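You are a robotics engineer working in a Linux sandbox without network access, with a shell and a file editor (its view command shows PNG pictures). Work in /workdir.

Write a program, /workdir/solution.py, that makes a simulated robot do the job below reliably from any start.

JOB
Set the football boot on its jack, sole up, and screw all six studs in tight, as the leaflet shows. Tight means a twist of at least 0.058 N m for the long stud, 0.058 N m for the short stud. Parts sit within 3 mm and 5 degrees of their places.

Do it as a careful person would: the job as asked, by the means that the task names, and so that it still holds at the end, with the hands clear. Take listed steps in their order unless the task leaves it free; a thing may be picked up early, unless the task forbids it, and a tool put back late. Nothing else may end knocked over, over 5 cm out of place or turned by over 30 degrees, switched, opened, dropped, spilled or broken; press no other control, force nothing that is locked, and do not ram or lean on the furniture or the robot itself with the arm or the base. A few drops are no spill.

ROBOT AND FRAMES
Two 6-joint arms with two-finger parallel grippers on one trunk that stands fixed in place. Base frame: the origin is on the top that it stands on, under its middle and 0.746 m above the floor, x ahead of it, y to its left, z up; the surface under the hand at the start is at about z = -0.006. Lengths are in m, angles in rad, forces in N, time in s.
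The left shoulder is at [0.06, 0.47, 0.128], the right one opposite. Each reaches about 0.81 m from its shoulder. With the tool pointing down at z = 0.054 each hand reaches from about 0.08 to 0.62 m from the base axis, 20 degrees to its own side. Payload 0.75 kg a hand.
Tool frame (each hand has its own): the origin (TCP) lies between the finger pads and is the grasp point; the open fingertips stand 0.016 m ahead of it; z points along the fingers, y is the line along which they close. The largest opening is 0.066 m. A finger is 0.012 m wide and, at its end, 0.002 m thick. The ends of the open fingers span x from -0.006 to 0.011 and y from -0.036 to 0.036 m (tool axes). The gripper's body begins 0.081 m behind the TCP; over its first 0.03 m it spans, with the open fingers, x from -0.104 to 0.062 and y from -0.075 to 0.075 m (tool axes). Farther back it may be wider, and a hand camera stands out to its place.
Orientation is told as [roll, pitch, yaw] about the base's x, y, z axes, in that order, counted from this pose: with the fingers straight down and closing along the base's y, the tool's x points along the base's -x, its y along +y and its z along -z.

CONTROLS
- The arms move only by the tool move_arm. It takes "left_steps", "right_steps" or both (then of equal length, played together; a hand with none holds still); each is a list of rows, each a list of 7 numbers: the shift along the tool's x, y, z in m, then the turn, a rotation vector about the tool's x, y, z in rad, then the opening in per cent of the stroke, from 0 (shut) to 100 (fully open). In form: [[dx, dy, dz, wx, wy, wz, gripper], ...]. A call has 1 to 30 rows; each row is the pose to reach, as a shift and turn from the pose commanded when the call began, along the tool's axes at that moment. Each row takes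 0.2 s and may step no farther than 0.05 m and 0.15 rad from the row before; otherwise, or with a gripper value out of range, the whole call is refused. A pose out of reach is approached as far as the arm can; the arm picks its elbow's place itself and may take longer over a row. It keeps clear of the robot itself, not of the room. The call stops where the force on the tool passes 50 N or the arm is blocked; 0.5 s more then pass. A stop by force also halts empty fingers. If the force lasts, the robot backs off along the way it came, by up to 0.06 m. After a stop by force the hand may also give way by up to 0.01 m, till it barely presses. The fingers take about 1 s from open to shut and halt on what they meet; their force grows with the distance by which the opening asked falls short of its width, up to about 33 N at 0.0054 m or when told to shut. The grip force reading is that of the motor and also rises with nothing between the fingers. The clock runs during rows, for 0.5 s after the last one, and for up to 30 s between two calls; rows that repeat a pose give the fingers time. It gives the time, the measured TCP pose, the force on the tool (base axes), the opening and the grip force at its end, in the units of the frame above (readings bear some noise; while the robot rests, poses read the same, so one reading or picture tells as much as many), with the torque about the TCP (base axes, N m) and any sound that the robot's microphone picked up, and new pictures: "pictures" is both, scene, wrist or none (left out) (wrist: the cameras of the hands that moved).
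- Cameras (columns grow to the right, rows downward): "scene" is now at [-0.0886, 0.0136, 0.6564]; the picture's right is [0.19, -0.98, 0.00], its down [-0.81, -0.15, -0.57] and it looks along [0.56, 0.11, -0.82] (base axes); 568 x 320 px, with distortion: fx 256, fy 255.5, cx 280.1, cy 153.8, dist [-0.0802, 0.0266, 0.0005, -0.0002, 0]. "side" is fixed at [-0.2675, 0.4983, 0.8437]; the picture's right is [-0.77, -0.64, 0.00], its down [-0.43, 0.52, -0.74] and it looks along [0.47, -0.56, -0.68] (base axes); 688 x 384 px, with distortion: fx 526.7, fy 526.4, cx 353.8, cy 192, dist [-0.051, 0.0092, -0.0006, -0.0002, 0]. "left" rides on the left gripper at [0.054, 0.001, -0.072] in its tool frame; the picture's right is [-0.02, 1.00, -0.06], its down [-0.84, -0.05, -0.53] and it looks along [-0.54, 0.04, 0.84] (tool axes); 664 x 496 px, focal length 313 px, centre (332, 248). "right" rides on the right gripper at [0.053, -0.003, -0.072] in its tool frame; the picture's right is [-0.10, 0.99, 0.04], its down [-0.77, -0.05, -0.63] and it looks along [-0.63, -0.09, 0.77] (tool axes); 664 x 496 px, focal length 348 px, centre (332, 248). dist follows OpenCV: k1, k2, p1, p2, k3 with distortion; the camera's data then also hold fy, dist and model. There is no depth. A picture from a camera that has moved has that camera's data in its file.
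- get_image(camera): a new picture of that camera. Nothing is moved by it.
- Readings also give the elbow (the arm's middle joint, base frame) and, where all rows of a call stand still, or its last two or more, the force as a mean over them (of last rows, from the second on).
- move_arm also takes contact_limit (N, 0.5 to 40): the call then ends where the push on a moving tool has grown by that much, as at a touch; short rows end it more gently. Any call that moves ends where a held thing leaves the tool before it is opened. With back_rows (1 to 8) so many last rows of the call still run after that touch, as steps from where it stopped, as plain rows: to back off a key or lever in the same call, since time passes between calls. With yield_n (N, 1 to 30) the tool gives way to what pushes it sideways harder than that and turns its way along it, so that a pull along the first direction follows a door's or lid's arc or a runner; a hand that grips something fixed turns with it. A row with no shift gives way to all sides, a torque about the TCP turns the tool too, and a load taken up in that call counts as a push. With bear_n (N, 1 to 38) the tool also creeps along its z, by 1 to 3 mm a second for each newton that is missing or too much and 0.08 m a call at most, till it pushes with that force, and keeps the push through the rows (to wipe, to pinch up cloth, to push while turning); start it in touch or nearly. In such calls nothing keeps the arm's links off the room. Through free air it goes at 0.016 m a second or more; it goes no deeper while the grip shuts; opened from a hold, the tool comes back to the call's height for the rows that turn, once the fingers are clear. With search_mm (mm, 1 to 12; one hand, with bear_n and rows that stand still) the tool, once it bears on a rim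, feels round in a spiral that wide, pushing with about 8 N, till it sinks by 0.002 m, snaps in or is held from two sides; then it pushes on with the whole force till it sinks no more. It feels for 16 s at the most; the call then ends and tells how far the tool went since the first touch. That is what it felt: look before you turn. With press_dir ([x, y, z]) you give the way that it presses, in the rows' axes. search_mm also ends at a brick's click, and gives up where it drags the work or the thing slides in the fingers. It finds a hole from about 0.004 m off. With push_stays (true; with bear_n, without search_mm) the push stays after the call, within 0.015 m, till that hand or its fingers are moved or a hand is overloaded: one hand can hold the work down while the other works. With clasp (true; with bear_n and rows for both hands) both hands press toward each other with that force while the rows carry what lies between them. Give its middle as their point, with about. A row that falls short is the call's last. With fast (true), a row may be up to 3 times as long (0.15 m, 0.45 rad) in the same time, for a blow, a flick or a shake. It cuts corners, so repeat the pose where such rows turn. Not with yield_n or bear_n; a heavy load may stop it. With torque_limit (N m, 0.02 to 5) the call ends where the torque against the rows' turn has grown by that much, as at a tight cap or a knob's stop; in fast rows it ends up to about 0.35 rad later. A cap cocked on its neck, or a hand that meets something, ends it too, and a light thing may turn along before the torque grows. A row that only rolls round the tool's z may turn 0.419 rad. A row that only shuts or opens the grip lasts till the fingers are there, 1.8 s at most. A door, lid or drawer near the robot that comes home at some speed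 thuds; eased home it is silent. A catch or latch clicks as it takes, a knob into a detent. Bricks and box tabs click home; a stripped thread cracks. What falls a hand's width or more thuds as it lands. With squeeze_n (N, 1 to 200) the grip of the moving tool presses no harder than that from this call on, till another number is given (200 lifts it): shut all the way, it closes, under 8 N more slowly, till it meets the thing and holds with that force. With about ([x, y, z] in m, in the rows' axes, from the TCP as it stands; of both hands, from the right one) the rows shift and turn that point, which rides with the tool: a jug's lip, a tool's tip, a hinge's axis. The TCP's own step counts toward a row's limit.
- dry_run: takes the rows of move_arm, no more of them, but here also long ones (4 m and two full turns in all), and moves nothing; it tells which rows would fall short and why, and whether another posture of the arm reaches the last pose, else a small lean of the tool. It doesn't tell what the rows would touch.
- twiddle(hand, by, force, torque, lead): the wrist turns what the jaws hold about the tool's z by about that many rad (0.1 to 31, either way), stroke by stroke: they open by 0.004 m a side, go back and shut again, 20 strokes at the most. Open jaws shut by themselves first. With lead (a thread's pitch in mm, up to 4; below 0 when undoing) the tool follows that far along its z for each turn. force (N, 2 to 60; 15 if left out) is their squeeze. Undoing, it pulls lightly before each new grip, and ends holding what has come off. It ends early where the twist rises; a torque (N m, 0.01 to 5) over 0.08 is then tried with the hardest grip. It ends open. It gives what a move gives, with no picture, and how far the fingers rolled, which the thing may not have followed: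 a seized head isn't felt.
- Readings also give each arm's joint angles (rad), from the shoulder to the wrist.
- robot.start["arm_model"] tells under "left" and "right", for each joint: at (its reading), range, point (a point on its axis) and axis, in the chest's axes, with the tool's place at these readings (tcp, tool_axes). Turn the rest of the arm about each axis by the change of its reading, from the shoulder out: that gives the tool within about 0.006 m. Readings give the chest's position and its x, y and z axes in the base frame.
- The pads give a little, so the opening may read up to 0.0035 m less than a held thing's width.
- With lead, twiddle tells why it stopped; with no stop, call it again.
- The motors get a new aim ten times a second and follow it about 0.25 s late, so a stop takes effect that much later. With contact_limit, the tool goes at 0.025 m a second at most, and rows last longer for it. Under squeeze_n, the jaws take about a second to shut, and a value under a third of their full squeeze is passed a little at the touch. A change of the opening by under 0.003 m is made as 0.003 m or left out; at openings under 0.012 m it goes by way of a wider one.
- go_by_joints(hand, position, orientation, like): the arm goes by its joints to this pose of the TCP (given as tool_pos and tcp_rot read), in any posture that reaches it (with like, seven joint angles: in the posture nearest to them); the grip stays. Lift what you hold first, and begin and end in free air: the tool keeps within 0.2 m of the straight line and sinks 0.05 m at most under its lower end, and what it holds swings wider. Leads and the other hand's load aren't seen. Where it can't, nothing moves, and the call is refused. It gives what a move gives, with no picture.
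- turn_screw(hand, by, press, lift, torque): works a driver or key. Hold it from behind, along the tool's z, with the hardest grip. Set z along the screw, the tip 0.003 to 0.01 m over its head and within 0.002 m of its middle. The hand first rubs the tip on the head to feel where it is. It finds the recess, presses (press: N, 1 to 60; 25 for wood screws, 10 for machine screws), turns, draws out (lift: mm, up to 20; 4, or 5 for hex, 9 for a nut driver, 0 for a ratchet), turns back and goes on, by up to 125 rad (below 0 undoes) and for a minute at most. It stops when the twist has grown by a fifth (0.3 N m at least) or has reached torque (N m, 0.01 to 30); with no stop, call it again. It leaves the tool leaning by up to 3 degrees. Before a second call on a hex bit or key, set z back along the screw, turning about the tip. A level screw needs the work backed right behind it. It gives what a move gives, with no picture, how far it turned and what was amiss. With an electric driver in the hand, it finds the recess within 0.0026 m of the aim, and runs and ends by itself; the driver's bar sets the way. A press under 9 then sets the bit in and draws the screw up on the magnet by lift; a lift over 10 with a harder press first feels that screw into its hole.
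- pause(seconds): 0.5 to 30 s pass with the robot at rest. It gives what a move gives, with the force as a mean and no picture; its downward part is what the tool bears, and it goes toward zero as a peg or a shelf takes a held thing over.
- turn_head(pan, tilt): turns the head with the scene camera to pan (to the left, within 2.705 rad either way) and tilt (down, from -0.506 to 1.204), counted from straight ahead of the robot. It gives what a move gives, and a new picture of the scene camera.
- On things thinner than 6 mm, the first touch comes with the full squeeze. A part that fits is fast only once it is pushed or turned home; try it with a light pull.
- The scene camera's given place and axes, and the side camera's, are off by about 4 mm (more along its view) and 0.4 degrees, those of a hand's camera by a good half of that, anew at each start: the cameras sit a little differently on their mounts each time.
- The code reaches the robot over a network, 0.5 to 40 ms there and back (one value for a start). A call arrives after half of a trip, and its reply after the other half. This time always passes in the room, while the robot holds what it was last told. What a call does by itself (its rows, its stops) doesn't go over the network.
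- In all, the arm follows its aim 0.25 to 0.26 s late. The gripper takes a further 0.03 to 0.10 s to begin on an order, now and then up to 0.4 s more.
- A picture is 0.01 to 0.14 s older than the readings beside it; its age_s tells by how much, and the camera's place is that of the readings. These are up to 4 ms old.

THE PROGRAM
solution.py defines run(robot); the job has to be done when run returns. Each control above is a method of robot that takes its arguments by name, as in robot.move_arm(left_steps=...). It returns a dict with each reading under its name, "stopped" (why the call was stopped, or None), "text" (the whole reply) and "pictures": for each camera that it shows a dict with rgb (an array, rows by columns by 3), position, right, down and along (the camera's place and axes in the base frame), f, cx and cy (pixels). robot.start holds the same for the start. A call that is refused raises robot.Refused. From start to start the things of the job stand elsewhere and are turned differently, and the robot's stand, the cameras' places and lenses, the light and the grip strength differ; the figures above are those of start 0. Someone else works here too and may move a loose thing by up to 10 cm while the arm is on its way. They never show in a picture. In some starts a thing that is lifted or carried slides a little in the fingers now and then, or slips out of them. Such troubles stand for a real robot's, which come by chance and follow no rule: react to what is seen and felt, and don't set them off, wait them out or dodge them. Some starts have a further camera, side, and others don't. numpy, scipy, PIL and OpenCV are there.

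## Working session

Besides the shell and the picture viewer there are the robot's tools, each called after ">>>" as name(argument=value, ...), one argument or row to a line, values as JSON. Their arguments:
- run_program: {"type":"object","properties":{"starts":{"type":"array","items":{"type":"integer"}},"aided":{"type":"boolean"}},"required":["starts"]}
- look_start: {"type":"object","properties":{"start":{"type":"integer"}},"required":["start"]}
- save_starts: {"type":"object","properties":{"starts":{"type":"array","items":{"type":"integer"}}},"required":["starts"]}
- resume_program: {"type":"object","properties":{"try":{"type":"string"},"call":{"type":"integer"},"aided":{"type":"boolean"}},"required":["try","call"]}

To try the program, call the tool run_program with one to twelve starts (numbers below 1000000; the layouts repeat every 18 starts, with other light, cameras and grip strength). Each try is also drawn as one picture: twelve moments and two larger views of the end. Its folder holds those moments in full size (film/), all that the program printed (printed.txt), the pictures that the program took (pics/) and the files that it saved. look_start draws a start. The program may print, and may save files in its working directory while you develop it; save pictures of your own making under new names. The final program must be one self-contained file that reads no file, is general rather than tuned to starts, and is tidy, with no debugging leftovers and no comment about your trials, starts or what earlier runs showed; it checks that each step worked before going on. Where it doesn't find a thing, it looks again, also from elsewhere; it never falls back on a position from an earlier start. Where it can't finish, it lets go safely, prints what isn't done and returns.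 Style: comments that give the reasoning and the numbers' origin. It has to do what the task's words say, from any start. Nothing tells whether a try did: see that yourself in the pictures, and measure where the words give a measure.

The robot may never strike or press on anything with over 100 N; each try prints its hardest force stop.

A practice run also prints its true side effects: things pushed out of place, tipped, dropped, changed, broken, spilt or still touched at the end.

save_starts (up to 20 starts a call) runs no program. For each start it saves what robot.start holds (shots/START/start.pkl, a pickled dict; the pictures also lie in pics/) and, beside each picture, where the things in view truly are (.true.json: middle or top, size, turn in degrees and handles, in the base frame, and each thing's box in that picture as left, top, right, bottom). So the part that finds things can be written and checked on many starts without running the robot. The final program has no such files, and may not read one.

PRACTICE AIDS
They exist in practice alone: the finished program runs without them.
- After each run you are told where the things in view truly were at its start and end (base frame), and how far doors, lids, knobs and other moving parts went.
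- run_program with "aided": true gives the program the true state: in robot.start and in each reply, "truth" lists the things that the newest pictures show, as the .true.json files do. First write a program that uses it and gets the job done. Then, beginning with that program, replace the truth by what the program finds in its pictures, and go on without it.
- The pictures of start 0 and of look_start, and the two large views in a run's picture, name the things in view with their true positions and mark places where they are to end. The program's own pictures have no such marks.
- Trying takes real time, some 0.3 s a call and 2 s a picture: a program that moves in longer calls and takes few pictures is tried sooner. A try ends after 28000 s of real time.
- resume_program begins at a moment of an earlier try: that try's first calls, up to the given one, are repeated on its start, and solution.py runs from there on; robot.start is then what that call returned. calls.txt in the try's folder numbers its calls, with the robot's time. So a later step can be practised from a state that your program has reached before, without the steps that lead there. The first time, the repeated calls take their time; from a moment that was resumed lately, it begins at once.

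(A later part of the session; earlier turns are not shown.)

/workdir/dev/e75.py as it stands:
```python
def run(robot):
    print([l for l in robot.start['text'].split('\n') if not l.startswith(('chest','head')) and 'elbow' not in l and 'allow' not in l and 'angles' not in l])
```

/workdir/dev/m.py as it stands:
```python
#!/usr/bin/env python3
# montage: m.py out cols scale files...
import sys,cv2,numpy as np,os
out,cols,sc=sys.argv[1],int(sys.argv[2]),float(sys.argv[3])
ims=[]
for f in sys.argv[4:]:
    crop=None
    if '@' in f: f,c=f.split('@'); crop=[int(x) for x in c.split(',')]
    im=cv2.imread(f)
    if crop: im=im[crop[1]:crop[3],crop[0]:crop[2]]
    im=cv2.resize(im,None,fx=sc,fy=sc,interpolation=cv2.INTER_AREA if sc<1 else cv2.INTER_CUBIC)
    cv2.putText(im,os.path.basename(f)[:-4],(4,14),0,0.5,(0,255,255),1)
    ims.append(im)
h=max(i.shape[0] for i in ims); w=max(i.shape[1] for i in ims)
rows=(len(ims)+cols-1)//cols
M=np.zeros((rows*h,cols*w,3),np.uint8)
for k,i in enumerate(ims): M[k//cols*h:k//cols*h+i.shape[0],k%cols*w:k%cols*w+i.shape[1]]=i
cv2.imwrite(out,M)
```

```bash
cd /workdir && cp dev/e75.py solution.py; python3 - <<'EOF'
L=[l.split() for l in open('/workdir/runs/106_start373/calls.txt')]
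T=[0]+[float(l[1]) for l in L]
for a,b in((215,329),(627,728),(746,760)): print(a,' '.join('%.1f'%(T[k]-T[k-1]) for k in range(a,b)))
EOF
sed -n '/^def start_stud/,/^def [a-z_]*(.*):$/p' src/86_screw.py | grep -vE "^\s*(note|checkpoint)\(" | head -80
```

```text
215 1.7 1.0 0.9 1.9 1.0 0.9 1.0 1.4 3.1 1.0 3.2 0.9 1.0 3.1 1.0 3.1 0.9 1.0 0.9 3.3 0.9 3.1 1.0 0.9 0.9 3.2 0.9 3.2 0.9 0.9 1.2 3.1 1.0 3.1 0.9 1.0 0.7 0.8 0.7 0.7 0.8 0.7 0.7 0.8 0.7 0.9 0.7 0.7 0.8 0.7 0.8 0.7 0.7 0.8 0.7 0.8 0.7 0.7 0.8 0.7 0.8 0.7 0.9 3.2 0.9 1.0 0.7 0.7 0.8 0.7 0.8 0.7 0.7 0.8 0.7 0.7 0.8 0.7 0.8 0.7 0.7 0.8 0.7 0.7 0.8 0.7 0.7 0.8 0.7 0.8 0.7 0.7 1.0 3.1 1.0 0.9 0.9 1.0 0.7 1.2 0.8 0.7 0.8 0.7 0.7 0.8 0.7 0.7 0.8 0.7 1.0 1.7 5.8 0.9
627 1.7 1.7 1.0 0.9 3.1 1.0 3.3 1.0 0.9 0.9 1.0 3.1 0.9 3.2 0.9 1.2 1.1 3.1 1.0 3.3 1.0 3.1 0.9 3.2 0.9 1.1 3.2 0.9 3.3 0.9 0.9 1.0 1.9 0.9 1.8 0.9 1.0 0.9 0.7 0.9 0.8 0.7 0.8 0.7 0.8 0.7 0.7 0.8 0.8 0.7 0.8 0.7 0.9 0.7 0.7 0.8 0.8 0.7 0.9 0.7 1.0 2.7 0.9 1.1 0.7 0.7 0.8 0.9 0.8 0.7 0.8 0.8 0.8 0.8 0.7 0.7 0.8 0.8 0.9 0.8 0.7 1.0 0.8 0.7 0.8 0.9 3.1 1.0 0.9 1.0 0.7 0.9 0.8 0.7 0.8 0.7 0.7 1.0 1.7 3.6 0.9
746 1.7 1.6 0.9 0.9 1.0 0.9 1.5 1.5 1.8 5.8 5.4 0.9 0.0 2.2
def start_stud(shop, arm, socket):
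    """Stand the held stud in a socket, turn it till the thread has caught it, and let go."""
    stud, solids = shop.in_hand, Solids(shop.things())
    # The socket's lead-in takes a tip that is a millimetre or two off; later tries go round.
    for aside in np.vstack([np.zeros((2, 3)), ring(1.5 * MM, 0, 3)]):
        cost, spin = best_spin(shop, arm, socket, inverse(arm.held), solids)
        if cost == math.inf:        # the room that was planned is there to be used up
            cost, spin = best_spin(shop, arm, socket, inverse(arm.held), solids, 0.05)
        if cost == math.inf:
            break
        arm.travel(peeking(arm.placing(stud_in(shop, socket, spin))))
        view = shop.picture(arm)
        if see_held_stud(stud, arm, view) < 0.28:       # it fits by 0.33 to 0.5 where it belongs
            raise Trouble(f"the {stud.kind} stud sits badly in the fingers")
        shop.boot, mouth = see_socket(shop, view, socket, [stud])
        spin = min(spin + np.arange(-1, 1, 0.05), key=lambda spin: length(
            turn_of(inverse(stud.frame) @ stud_in(shop, socket, spin))))
        tool = shift(aside) @ arm.placing(stud_in(shop, socket, spin))
        tip = carry(arm.held, TIP * stud.mm * UP)
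        caught = False
        try:
            arm.line(raised(tool, 0.016), 0.008)
            arm.line(raised(tool, 0.007), 0.003)
            miss = arm.settle(raised(tool, 0.004), tip, 0.6 * MM, MM)
            # Straight down from the pose that was reached, so that no joint has to turn back. The
            # mouth's height is known to 2 mm; the soft arm turns the rest into a few newtons.
            down = raised(arm.tool, miss[2] - 0.009)
            turned = pose(rot_z(-CATCH), mouth) @ shift(-mouth) @ down
            caught = True   # in doubt, let go: a caught stud would lift the boot off its jack
            arm.line(down, 0.0015, free=False)
            arm.through(straight(down, turned, 1, 0.04), free=False)
            caught = is_caught(shop, arm, socket)
            if caught:
                return
            # Straight up: turning back down here could let the thread take after all.
            arm.line(raised(arm.tool, HOVER), 0.006, free=False)
        except Trouble:
            # One that has left the fingers here may stand in the socket; the next look will tell.
            caught = caught or arm.grip(0) < 0.003
            raise
        finally:
            if caught:
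                stud.frame, stud.socket = stud_in(shop, socket, spin - CATCH), socket
                shop.studs.append(stud)
                shop.in_hand = None
                arm.grip(ASTRIDE)
                arm.line(raised(backed(arm.tool, 0.01), 0.02), 0.006)
    raise Trouble(f"the thread does not catch the {stud.kind} stud")


def at_roll(arm, tool, angle):
```

>>> resume_program(
  try="106_start373",
  call=753,
)

```text
start 373: the program ran to its end; ended at 1220 s after 0 calls; force stops 0; side effects: the hand isn't clear of stud; picture: runs/108_start373/film.png
truly, at the start (base frame, m): football boot middle [0.363, 0.158, 0.034], turned -167.0 degrees; long stud middle [0.28, 0.068, 0.002], turned -93.0 degrees; long stud middle [0.175, 0.052, 0.002], turned -126.0 degrees; short stud middle [0.333, -0.101, 0.002], turned 142.0 degrees; short stud middle [0.117, -0.195, 0.002], turned -161.0 degrees; short stud middle [0.396, -0.045, 0.002], turned -58.0 degrees; short stud middle [0.388, 0.037, 0.002], turned -30.0 degrees; leaflet middle [0.537, -0.117, 0.128], turned -99.0 degrees
truly, at the end (base frame, m): football boot middle [0.254, -0.033, 0.065], turned -106.0 degrees; long stud middle [0.217, 0.114, 0.002], turned 180.0 degrees; long stud middle [0.29, 0.025, 0.116], turned -52.0 degrees; short stud middle [0.218, -0.084, 0.107], turned -15.0 degrees; short stud middle [0.256, -0.095, 0.108], turned -32.0 degrees; short stud middle [0.272, -0.054, 0.108], turned 26.0 degrees; short stud middle [0.233, -0.043, 0.108], turned 165.0 degrees; leaflet middle [0.537, -0.117, 0.128], turned -99.0 degrees
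['time_s: 1220.2', 'left_tool_pos: [0.2998, 0.4693, 0.2646]', 'left_tcp_rot: [-0.003, -0.012, -0.033]', 'left_wrist_force: [-0.8, -0.8, -4.3]', 'left_mean force: [-0.09, -1.39, -4.74]', 'left_wrist_torque: [0.08, -0.09, 0.12]', 'left_width: 0.0269', 'left_grip_force: 0.1', 'right_tool_pos: [0.2998, 0.0127, 0.1104]', 'right_tcp_rot: [-0.182, 1.251, -0.857]', 'right_wrist_force: [-4.3, -4.1, 2.3]', 'right_mean force: [-2.7, -3.26, 2.37]', 'right_wrist_torque: [0.07, 0.01, -0.09]', 'right_width: 0.0267', 'right_grip_force: 0.1']
```

```bash
cd /workdir && cp dev/clean_105.py solution.py
```

```text
(no output)
```

```bash
cd /workdir; grep -rl "stops so far" runs/*/log.txt runs/*/printed.txt 2>/dev/null | head; grep -l "stops so far" dev/*.py dev/*.sh; sed -n '/^def at_roll/,/^def fit_stud/p' src/86_screw.py | grep -vE "^\s*(note|checkpoint)\(" | head -170
```

```text
runs/019_start0/log.txt
runs/067_start244/printed.txt
runs/068_start244/printed.txt
runs/088_start0/printed.txt
dev/dbg.py
def at_roll(arm, tool, angle):
    """The same tool pose, but with the last joint at this angle."""
    return tool @ pose(rot_z(angle - joints_for(arm.side, tool)[5]))


def over(arm, stud, height):
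    """The tool along a standing stud with its fingertips at this height over the stud's middle.
    At the very end of its reach it leans a little toward the shoulder, which the pads take up."""
    hinge = unit(np.cross(stud.place - SHOULDER[arm.side], UP))
    for lean in np.linspace(0, 0.07, 15):
        tool = backed(pose(turn(lean * hinge) @ stud.frame[:3, :3] * [1, -1, -1], stud.place), 0.016)
        if joints_for(arm.side, raised(tool, 0.02))[2] > LOWEST[2]:
            break
    return raised(tool, height)


def turning_arm(shop, stud):
    solids, balls = Solids(shop.furniture()), padded(hand_balls(SPINNING), 0.05)
    choice = cheapest((arm.effort([at_roll(arm, over(arm, stud, height), angle) for height in (0, 0.02)
                                   for angle in np.linspace(-2.3, 2.3, 7)], solids, balls)
                       + 20 * angle_between(over(arm, stud, 0)[:3, 2], -UP)
                       + length(arm.tool[:3, 3] - stud.place), arm) for arm in shop.arms)
    if choice is None:
        raise Trouble("neither hand has room to turn over a stud")
    choice[0].other.park()
    return choice[0]


def from_both_sides(shop, stud, arm):
    first = 0.6 if arm.q[5] > -1 else -2.4
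    arm.travel(at_roll(arm, over(arm, stud, DOME[stud.kind][1] * stud.mm + 0.008), first), OPEN)
    view = shop.picture(arm)
    arm.roll(-3 if first > 0 else 3)
    return view, shop.picture(arm)


def see_standing_stud(shop, stud, views):
    """Measure the stud in two opposite views; gives the gap that is left under its flange."""
    boots, mouths = zip(*(see_socket(shop, view, stud.socket) for view in views))
    mouth = np.mean(mouths, 0)
    shop.boot = shift(mouth - mouths[1]) @ boots[1]
    for view, seen in zip(views, mouths):       # so that the cameras' errors cancel
        view.camera = shift(mouth - seen) @ view.camera
    insert = shop.boot @ shift(SOCKETS[stud.socket] * stud.mm)
    # An empty insert's rim fits by 0.8; with a stud over it, by 0.3 at the most.
    if find_shape(views[0], insert, outline(ring(INSERT * stud.mm), 0.6 * MM), 2)[1] > 0.55:
        shop.studs.remove(stud)
        raise Trouble(f"the {stud.kind} stud has fallen out of its socket")
    trials = []
    for spin, sunk in itertools.product(np.radians(np.arange(0, 60, 10)), np.arange(-1, 7, 1.5) * MM):
        frame = raised(stud_in(shop, stud.socket, spin), -sunk)
        trials.append((sum(stud.scorer(view, frame, MM)(frame[None])[0] for view in views), frame))
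    fits = max(([stud.refine(view, frame, 0.6 * MM * LEVEL, 0.08 * UP[None]) for view in views]
                for _, frame in sorted(trials, key=itemgetter(0))[-3:]),
               key=lambda pair: pair[0][1] + pair[1][1])
    stud.frame = pose(between(fits[0][0], fits[1][0], 0.5)[:3, :3],
                      crossing(views, [frame[:3, 3] for frame, _ in fits]))
    gap = stud.place[2] + FOOT * stud.mm - mouth[2]
    # Orange fits by 0.6 in each view; silver mirrors the white sole and may reach only half that.
    if fits[0][1] + fits[1][1] < (0.75 if stud.kind == "short" else 0.43):
        shop.lose(stud)
        raise Trouble(f"the {stud.kind} stud does not stand in its socket")
    return gap


def check_hold(arm):
    # The hexagon reads 13 to 16.5 mm between the pads, the boss under it 17.4 and more.
    if arm.reply["stopped"] or not 0.012 < arm.width < 0.0172:
        raise Trouble("the fingers have no hold on the standing stud")


def regrip(arm, tool, squeeze):
    """Open, roll back by whole flats, make good the arm's drift and shut again."""
    if not arm.opening:
        arm.grip(SPINNING)
        arm.roll(-math.floor((arm.q[5] + STROKE / 2 + 0.1) / (math.pi / 3)) * math.pi / 3)
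    arm.settle(at_roll(arm, tool, arm.q[5]), 0.012 * UP, 1.2 * MM, MM, 3)
    arm.grip(0, squeeze)
    check_hold(arm)


def turn_stud(stud, arm, by):
    """Turn it on by this angle; gives the twist that is read at the end."""
    stud.turns += by / (2 * math.pi)
    arm.roll(by)
    check_hold(arm)
    return arm.twist()


def run_down(stud, arm, tool, goal):
    """Spin a stud in by whole strokes, with a light grip, till it has made so many turns."""
    while stud.turns < goal - 0.1:
        regrip(arm, tool, 10)
        turn_stud(stud, arm, min(2 * math.pi * (goal - stud.turns), STROKE / 2 - arm.q[5]))


def pull_tight(stud, arm, tool):
    """Turn in small steps till the stud has stopped and holds the twist that is asked.

    The twist counts from that of the free steps, which is the joint's friction. Fingertips that
    rub on the boss add up to 0.18 N m more. But only a stud that has stopped prises the fingers
    apart, which takes 0.14 N m at the least: 20 N on corners that are 7 mm off line.
    """
    rubs = 0
    for _ in range(8):
        regrip(arm, raised(tool, MM if rubs == 8 else 0), 20)
        narrowest, stiff, rubs = arm.width, False, 0
        # The seat is met at once. A twist that stays up for half a radian is rubbing, which
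        # could pass for the seat, so the fingers go on from higher up.
        while arm.q[5] < STROKE / 2 - 0.2 and rubs < 8:
            friction = np.median(arm.free_twists)
            # Half a radian past the stop, the fingers would walk off the hexagon.
            twist = turn_stud(stud, arm, 0.06 if stiff else 0.2) - friction
            narrowest = min(narrowest, arm.width)
            needed = TIGHT if arm.width > narrowest + 0.45 * MM else TIGHT + 0.18
            if twist > needed:
                # One reading is good to 0.025 N m only.
                twist = np.mean([turn_stud(stud, arm, 0.01) for _ in range(3)]) - friction
                if twist > needed + 0.03:
                    return
            stiff = twist > 0.08 or needed == TIGHT
            rubs += stiff and needed > TIGHT
            arm.free_twists += [] if stiff else [twist + friction]
    raise Trouble(f"a {stud.kind} stud turns without getting tight")


def tighten(shop, stud):
    arm = turning_arm(shop, stud)
    gap = see_standing_stud(shop, stud, from_both_sides(shop, stud, arm))
    # The fingertips stay 3 mm over the boss, and the hexagon sinks between them.
    tool = over(arm, stud, FOOT * stud.mm - gap + 3 * MM)
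    roll = (joints_for(arm.side, tool)[5] + STROKE / 2) % (math.pi / 3) - STROKE / 2
    tool = at_roll(arm, tool, roll)
    arm.opening = SPINNING
    arm.roll(roll - arm.q[5])
    arm.settle(raised(tool, gap + 0.02), 0.012 * UP, along=4 * MM)
    arm.line(raised(tool, 0.002), 0.005)
    # Whole strokes must end short of the seat. The gap may read a millimetre too wide, but all
    # studs of a set take the same number of turns, to within a third of one.
    usual = min((other.turns - 0.5 for other in shop.studs if other.tight), default=math.inf)
    first_go = not stud.turns
    try:
        run_down(stud, arm, tool, min(usual, stud.turns + gap / stud.mm / PITCH
                                      - (0.6 if usual < math.inf else 1.5)))
        pull_tight(stud, arm, tool)
    finally:
        arm.grip(ASTRIDE)
        arm.line(raised(arm.tool, HOVER), 0.006)
    gap = see_standing_stud(shop, stud, from_both_sides(shop, stud, arm))
    if gap > 1.6 * MM and stud.turns < usual:
        raise Trouble(f"a {stud.kind} stud binds {gap / MM:.1f} mm above its seat")
    if first_go and stud.turns < usual + 0.3 < math.inf:        # worth a second pull
        raise Trouble(f"a {stud.kind} stud stops sooner than the others")
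    stud.tight = True


def look_in_socket(shop, socket):
    """Suppose that a stud stands in this socket; the look strikes it off again if none does."""
    stud = Stud(KINDS[socket], stud_in(shop, socket, 0), shop.bench.mm)
    stud.socket = socket
    shop.studs.append(stud)
    with contextlib.suppress(Trouble):
        see_standing_stud(shop, stud, from_both_sides(shop, stud, turning_arm(shop, stud)))


def fetch_stud(shop, kind):
    """Stand one more stud of this kind in its socket, or at least bring one nearer to that."""
    loose = [stud for stud in shop.studs if stud.kind == kind and stud.socket is None]
    empty = [socket for socket, wanted in enumerate(KINDS)
             if wanted == kind and all(stud.socket != socket for stud in shop.studs)]
```

```bash
cd /workdir && grep -h -o ".\{0,60\}stops so far.\{0,80\}" runs/06[78]_start244/printed.txt; grep -h -o "time_s: [0-9.]*" runs/06[5-9]_start244/printed.txt; cp dev/e75.py solution.py; python3 - <<'EOF'
L=[l.split() for l in open('/workdir/runs/106_start373/calls.txt')]
T=[0]+[float(l[1]) for l in L]
for a,b in((761,826),(826,861),(861,955)): print(a,' '.join('%.1f'%(T[k]-T[k-1]) for k in range(a,b)))
EOF
```

```text
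ints allow a turn about the tool's z of: [4.189, -1.745]", 'stops so far: 1, the hardest at 50 N', 'stopped in row 6 (right hand): the force on the tool
ints allow a turn about the tool's z of: [4.189, -1.745]", 'stops so far: 1, the hardest at 50 N']
time_s: 541.6
time_s: 542.7
761 1.1 0.9 1.0 0.9 1.8 0.9 0.9 1.0 3.1 0.9 3.2 0.9 3.3 0.9 3.1 1.0 0.9 1.1 3.3 0.9 3.1 1.0 0.9 3.2 0.9 3.2 0.9 1.1 3.3 0.9 3.1 1.0 3.1 1.0 3.1 0.9 1.6 2.5 1.0 2.1 1.4 0.8 0.7 0.7 0.8 0.7 0.8 0.7 0.8 0.7 0.7 0.8 0.7 0.7 0.8 0.7 0.7 0.8 0.7 0.8 0.9 1.7 3.4 0.9 0.1
826 2.1 0.1 5.0 0.0 2.5 5.2 0.1 2.4 0.9 0.9 1.0 0.9 1.0 0.9 1.7 6.6 4.6 0.0 1.8 1.5 1.0 2.1 2.2 0.0 2.1 1.3 1.6 0.9 0.9 1.8 6.2 0.9 0.1 2.2 0.1
861 1.4 0.9 0.9 1.8 0.9 1.2 2.7 0.9 3.2 0.9 1.1 3.1 0.9 3.3 1.1 3.2 0.9 3.2 1.0 0.9 1.0 0.9 3.2 0.9 3.1 1.0 0.9 0.9 1.0 3.1 0.9 3.3 0.9 1.2 3.1 0.9 3.2 1.2 1.2 0.9 1.1 1.0 0.7 0.7 0.8 0.7 0.8 0.7 0.7 0.8 0.7 0.8 0.7 0.7 0.8 0.7 0.7 0.8 0.8 0.8 0.7 0.7 0.8 0.9 0.7 0.8 0.7 0.8 0.9 3.3 1.0 0.9 0.9 1.0 0.7 1.0 0.7 0.7 0.8 0.7 0.7 0.8 0.7 0.7 1.0 1.7 5.2 0.9 0.1 2.1 0.1 2.9 0.0 5.0
```

>>> resume_program(
  try="106_start373",
  call=854,
)

```text
start 373: the program ran to its end; ended at 1379 s after 0 calls; force stops 0; side effects: the hand isn't clear of boot; picture: runs/109_start373/film.png
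truly, at the start (base frame, m): football boot middle [0.363, 0.158, 0.034], turned -167.0 degrees; long stud middle [0.28, 0.068, 0.002], turned -93.0 degrees; long stud middle [0.175, 0.052, 0.002], turned -126.0 degrees; short stud middle [0.333, -0.101, 0.002], turned 142.0 degrees; short stud middle [0.117, -0.195, 0.002], turned -161.0 degrees; short stud middle [0.396, -0.045, 0.002], turned -58.0 degrees; short stud middle [0.388, 0.037, 0.002], turned -30.0 degrees; leaflet middle [0.537, -0.117, 0.128], turned -99.0 degrees
truly, at the end (base frame, m): football boot middle [0.255, -0.033, 0.065], turned -106.0 degrees; long stud middle [0.287, 0.038, 0.11], turned -153.0 degrees; long stud middle [0.292, 0.022, 0.11], turned -79.0 degrees; short stud middle [0.218, -0.084, 0.107], turned -15.0 degrees; short stud middle [0.256, -0.095, 0.108], turned -32.0 degrees; short stud middle [0.272, -0.054, 0.108], turned 26.0 degrees; short stud middle [0.233, -0.043, 0.108], turned 164.0 degrees; leaflet middle [0.537, -0.117, 0.128], turned -99.0 degrees
['time_s: 1379.4', 'left_tool_pos: [0.2495, 0.0354, 0.1193]', 'left_tcp_rot: [-0.055, 0.983, 2.705]', 'left_wrist_force: [-1.0, 1.4, -4.2]', 'left_wrist_torque: [-0.13, 0.06, -0.09]', 'left_width: 0.0272', 'left_grip_force: 0.1', 'right_tool_pos: [0.292, -0.4718, 0.2625]', 'right_tcp_rot: [-0.002, 0.039, -0.044]', 'right_wrist_force: [5.4, 0.7, 3.1]', 'right_wrist_torque: [0.06, -0.09, -0.09]', 'right_width: 0.0267', 'right_grip_force: 0.1']
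```

```bash
cd /workdir && cp dev/clean_105.py solution.py
```

```text
(no output)
```

```bash
cd /workdir && cat > solution.py <<'EOF'
import cv2
def run(robot):
    print([l for l in robot.start['text'].split('\n') if not l.startswith(('chest','head','left'))])
    for c in ('side','right','scene'):
        cv2.imwrite('p_%s.png'%c, robot.get_image(camera=c)['pictures'][c]['rgb'][...,::-1])
EOF
```

```text
(no output)
```

>>> resume_program(
  try="106_start373",
  call=752,
)

```text
start 373: the program ran to its end; ended at 1218 s after 3 calls; force stops 0; side effects: stud is still touched; picture: runs/110_start373/film.png
truly, at the start (base frame, m): football boot middle [0.363, 0.158, 0.034], turned -167.0 degrees; long stud middle [0.28, 0.068, 0.002], turned -93.0 degrees; long stud middle [0.175, 0.052, 0.002], turned -126.0 degrees; short stud middle [0.333, -0.101, 0.002], turned 142.0 degrees; short stud middle [0.117, -0.195, 0.002], turned -161.0 degrees; short stud middle [0.396, -0.045, 0.002], turned -58.0 degrees; short stud middle [0.388, 0.037, 0.002], turned -30.0 degrees; leaflet middle [0.537, -0.117, 0.128], turned -99.0 degrees
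truly, at the end (base frame, m): football boot middle [0.256, -0.033, 0.065], turned -102.0 degrees; long stud middle [0.217, 0.114, 0.002], turned 180.0 degrees; long stud middle [0.29, 0.024, 0.116], turned -71.0 degrees; short stud middle [0.223, -0.087, 0.108], turned -12.0 degrees; short stud middle [0.262, -0.095, 0.108], turned -28.0 degrees; short stud middle [0.275, -0.053, 0.108], turned 29.0 degrees; short stud middle [0.235, -0.045, 0.108], turned 147.0 degrees; leaflet middle [0.537, -0.117, 0.128], turned -99.0 degrees
['time_s: 1218.2', 'right_tool_pos: [0.2986, 0.0125, 0.1132]', 'right_tcp_rot: [-0.176, 1.253, -0.85]', 'right_wrist_force: [1.2, -2.0, 4.9]', 'right_wrist_torque: [-0.2, 0.09, 0.11]', 'right_width: 0.0133', 'right_grip_force: 33.2', 'right_joint angles: [0.756, 0.805, 0.0, 1.173, 1.225, 1.581, 1.196]', 'right_elbow: [0.248, -0.294, 0.2929]', "right joints allow a turn about the tool's z of: [1.745, -4.189]"]
```

```bash
cd /workdir && cp dev/clean_105.py solution.py; R=$(ls -d runs/1*_start373 | tail -1); rm -f dev/v.png; python3 dev/m.py dev/v.png 2 1 $R/p_side.png $R/p_right.png $R/p_scene.png runs/106_start373/pics/798_right.png
```

```text
(no output)
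```

View /workdir/dev/v.png

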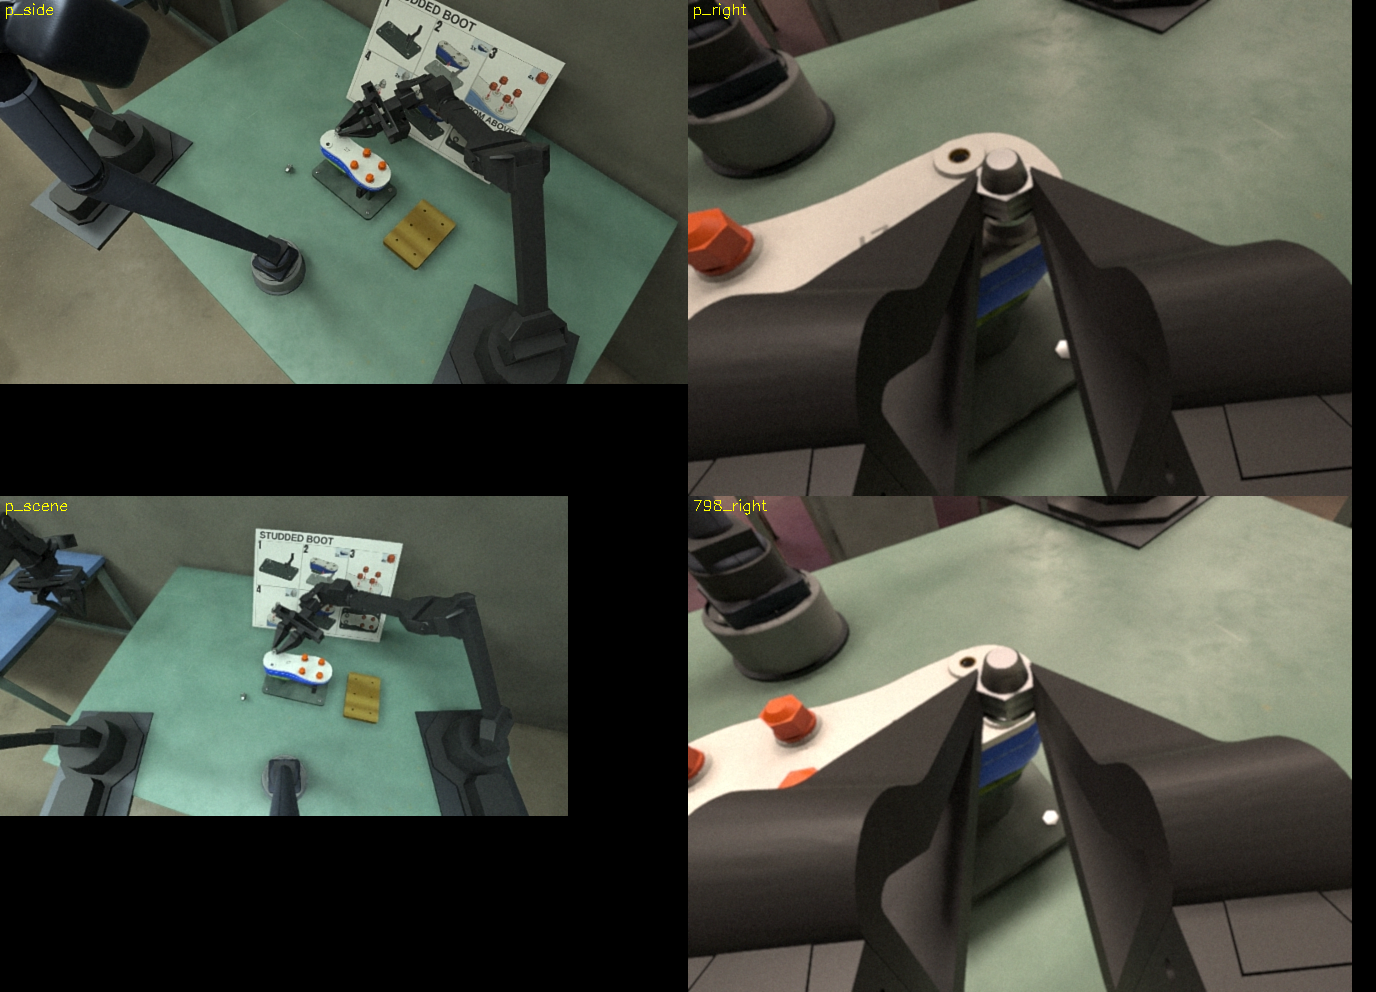

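```bash
cd /workdir && cmp solution.py runs/106_start373/solution.py && cmp solution.py runs/105_start350/solution.py && python3 -m py_compile solution.py && echo "solution.py is the file of the last 24 tries"; grep -cE "open\(|pickle|note\(|checkpoint|truth|imwrite" solution.py
```

```text
solution.py is the file of the last 24 tries
0
```

```bash
cd /workdir && cmp solution.py runs/106_start373/solution.py && cmp solution.py dev/clean_105.py && echo "solution.py is still the tested file"
```

```text
solution.py is still the tested file
```

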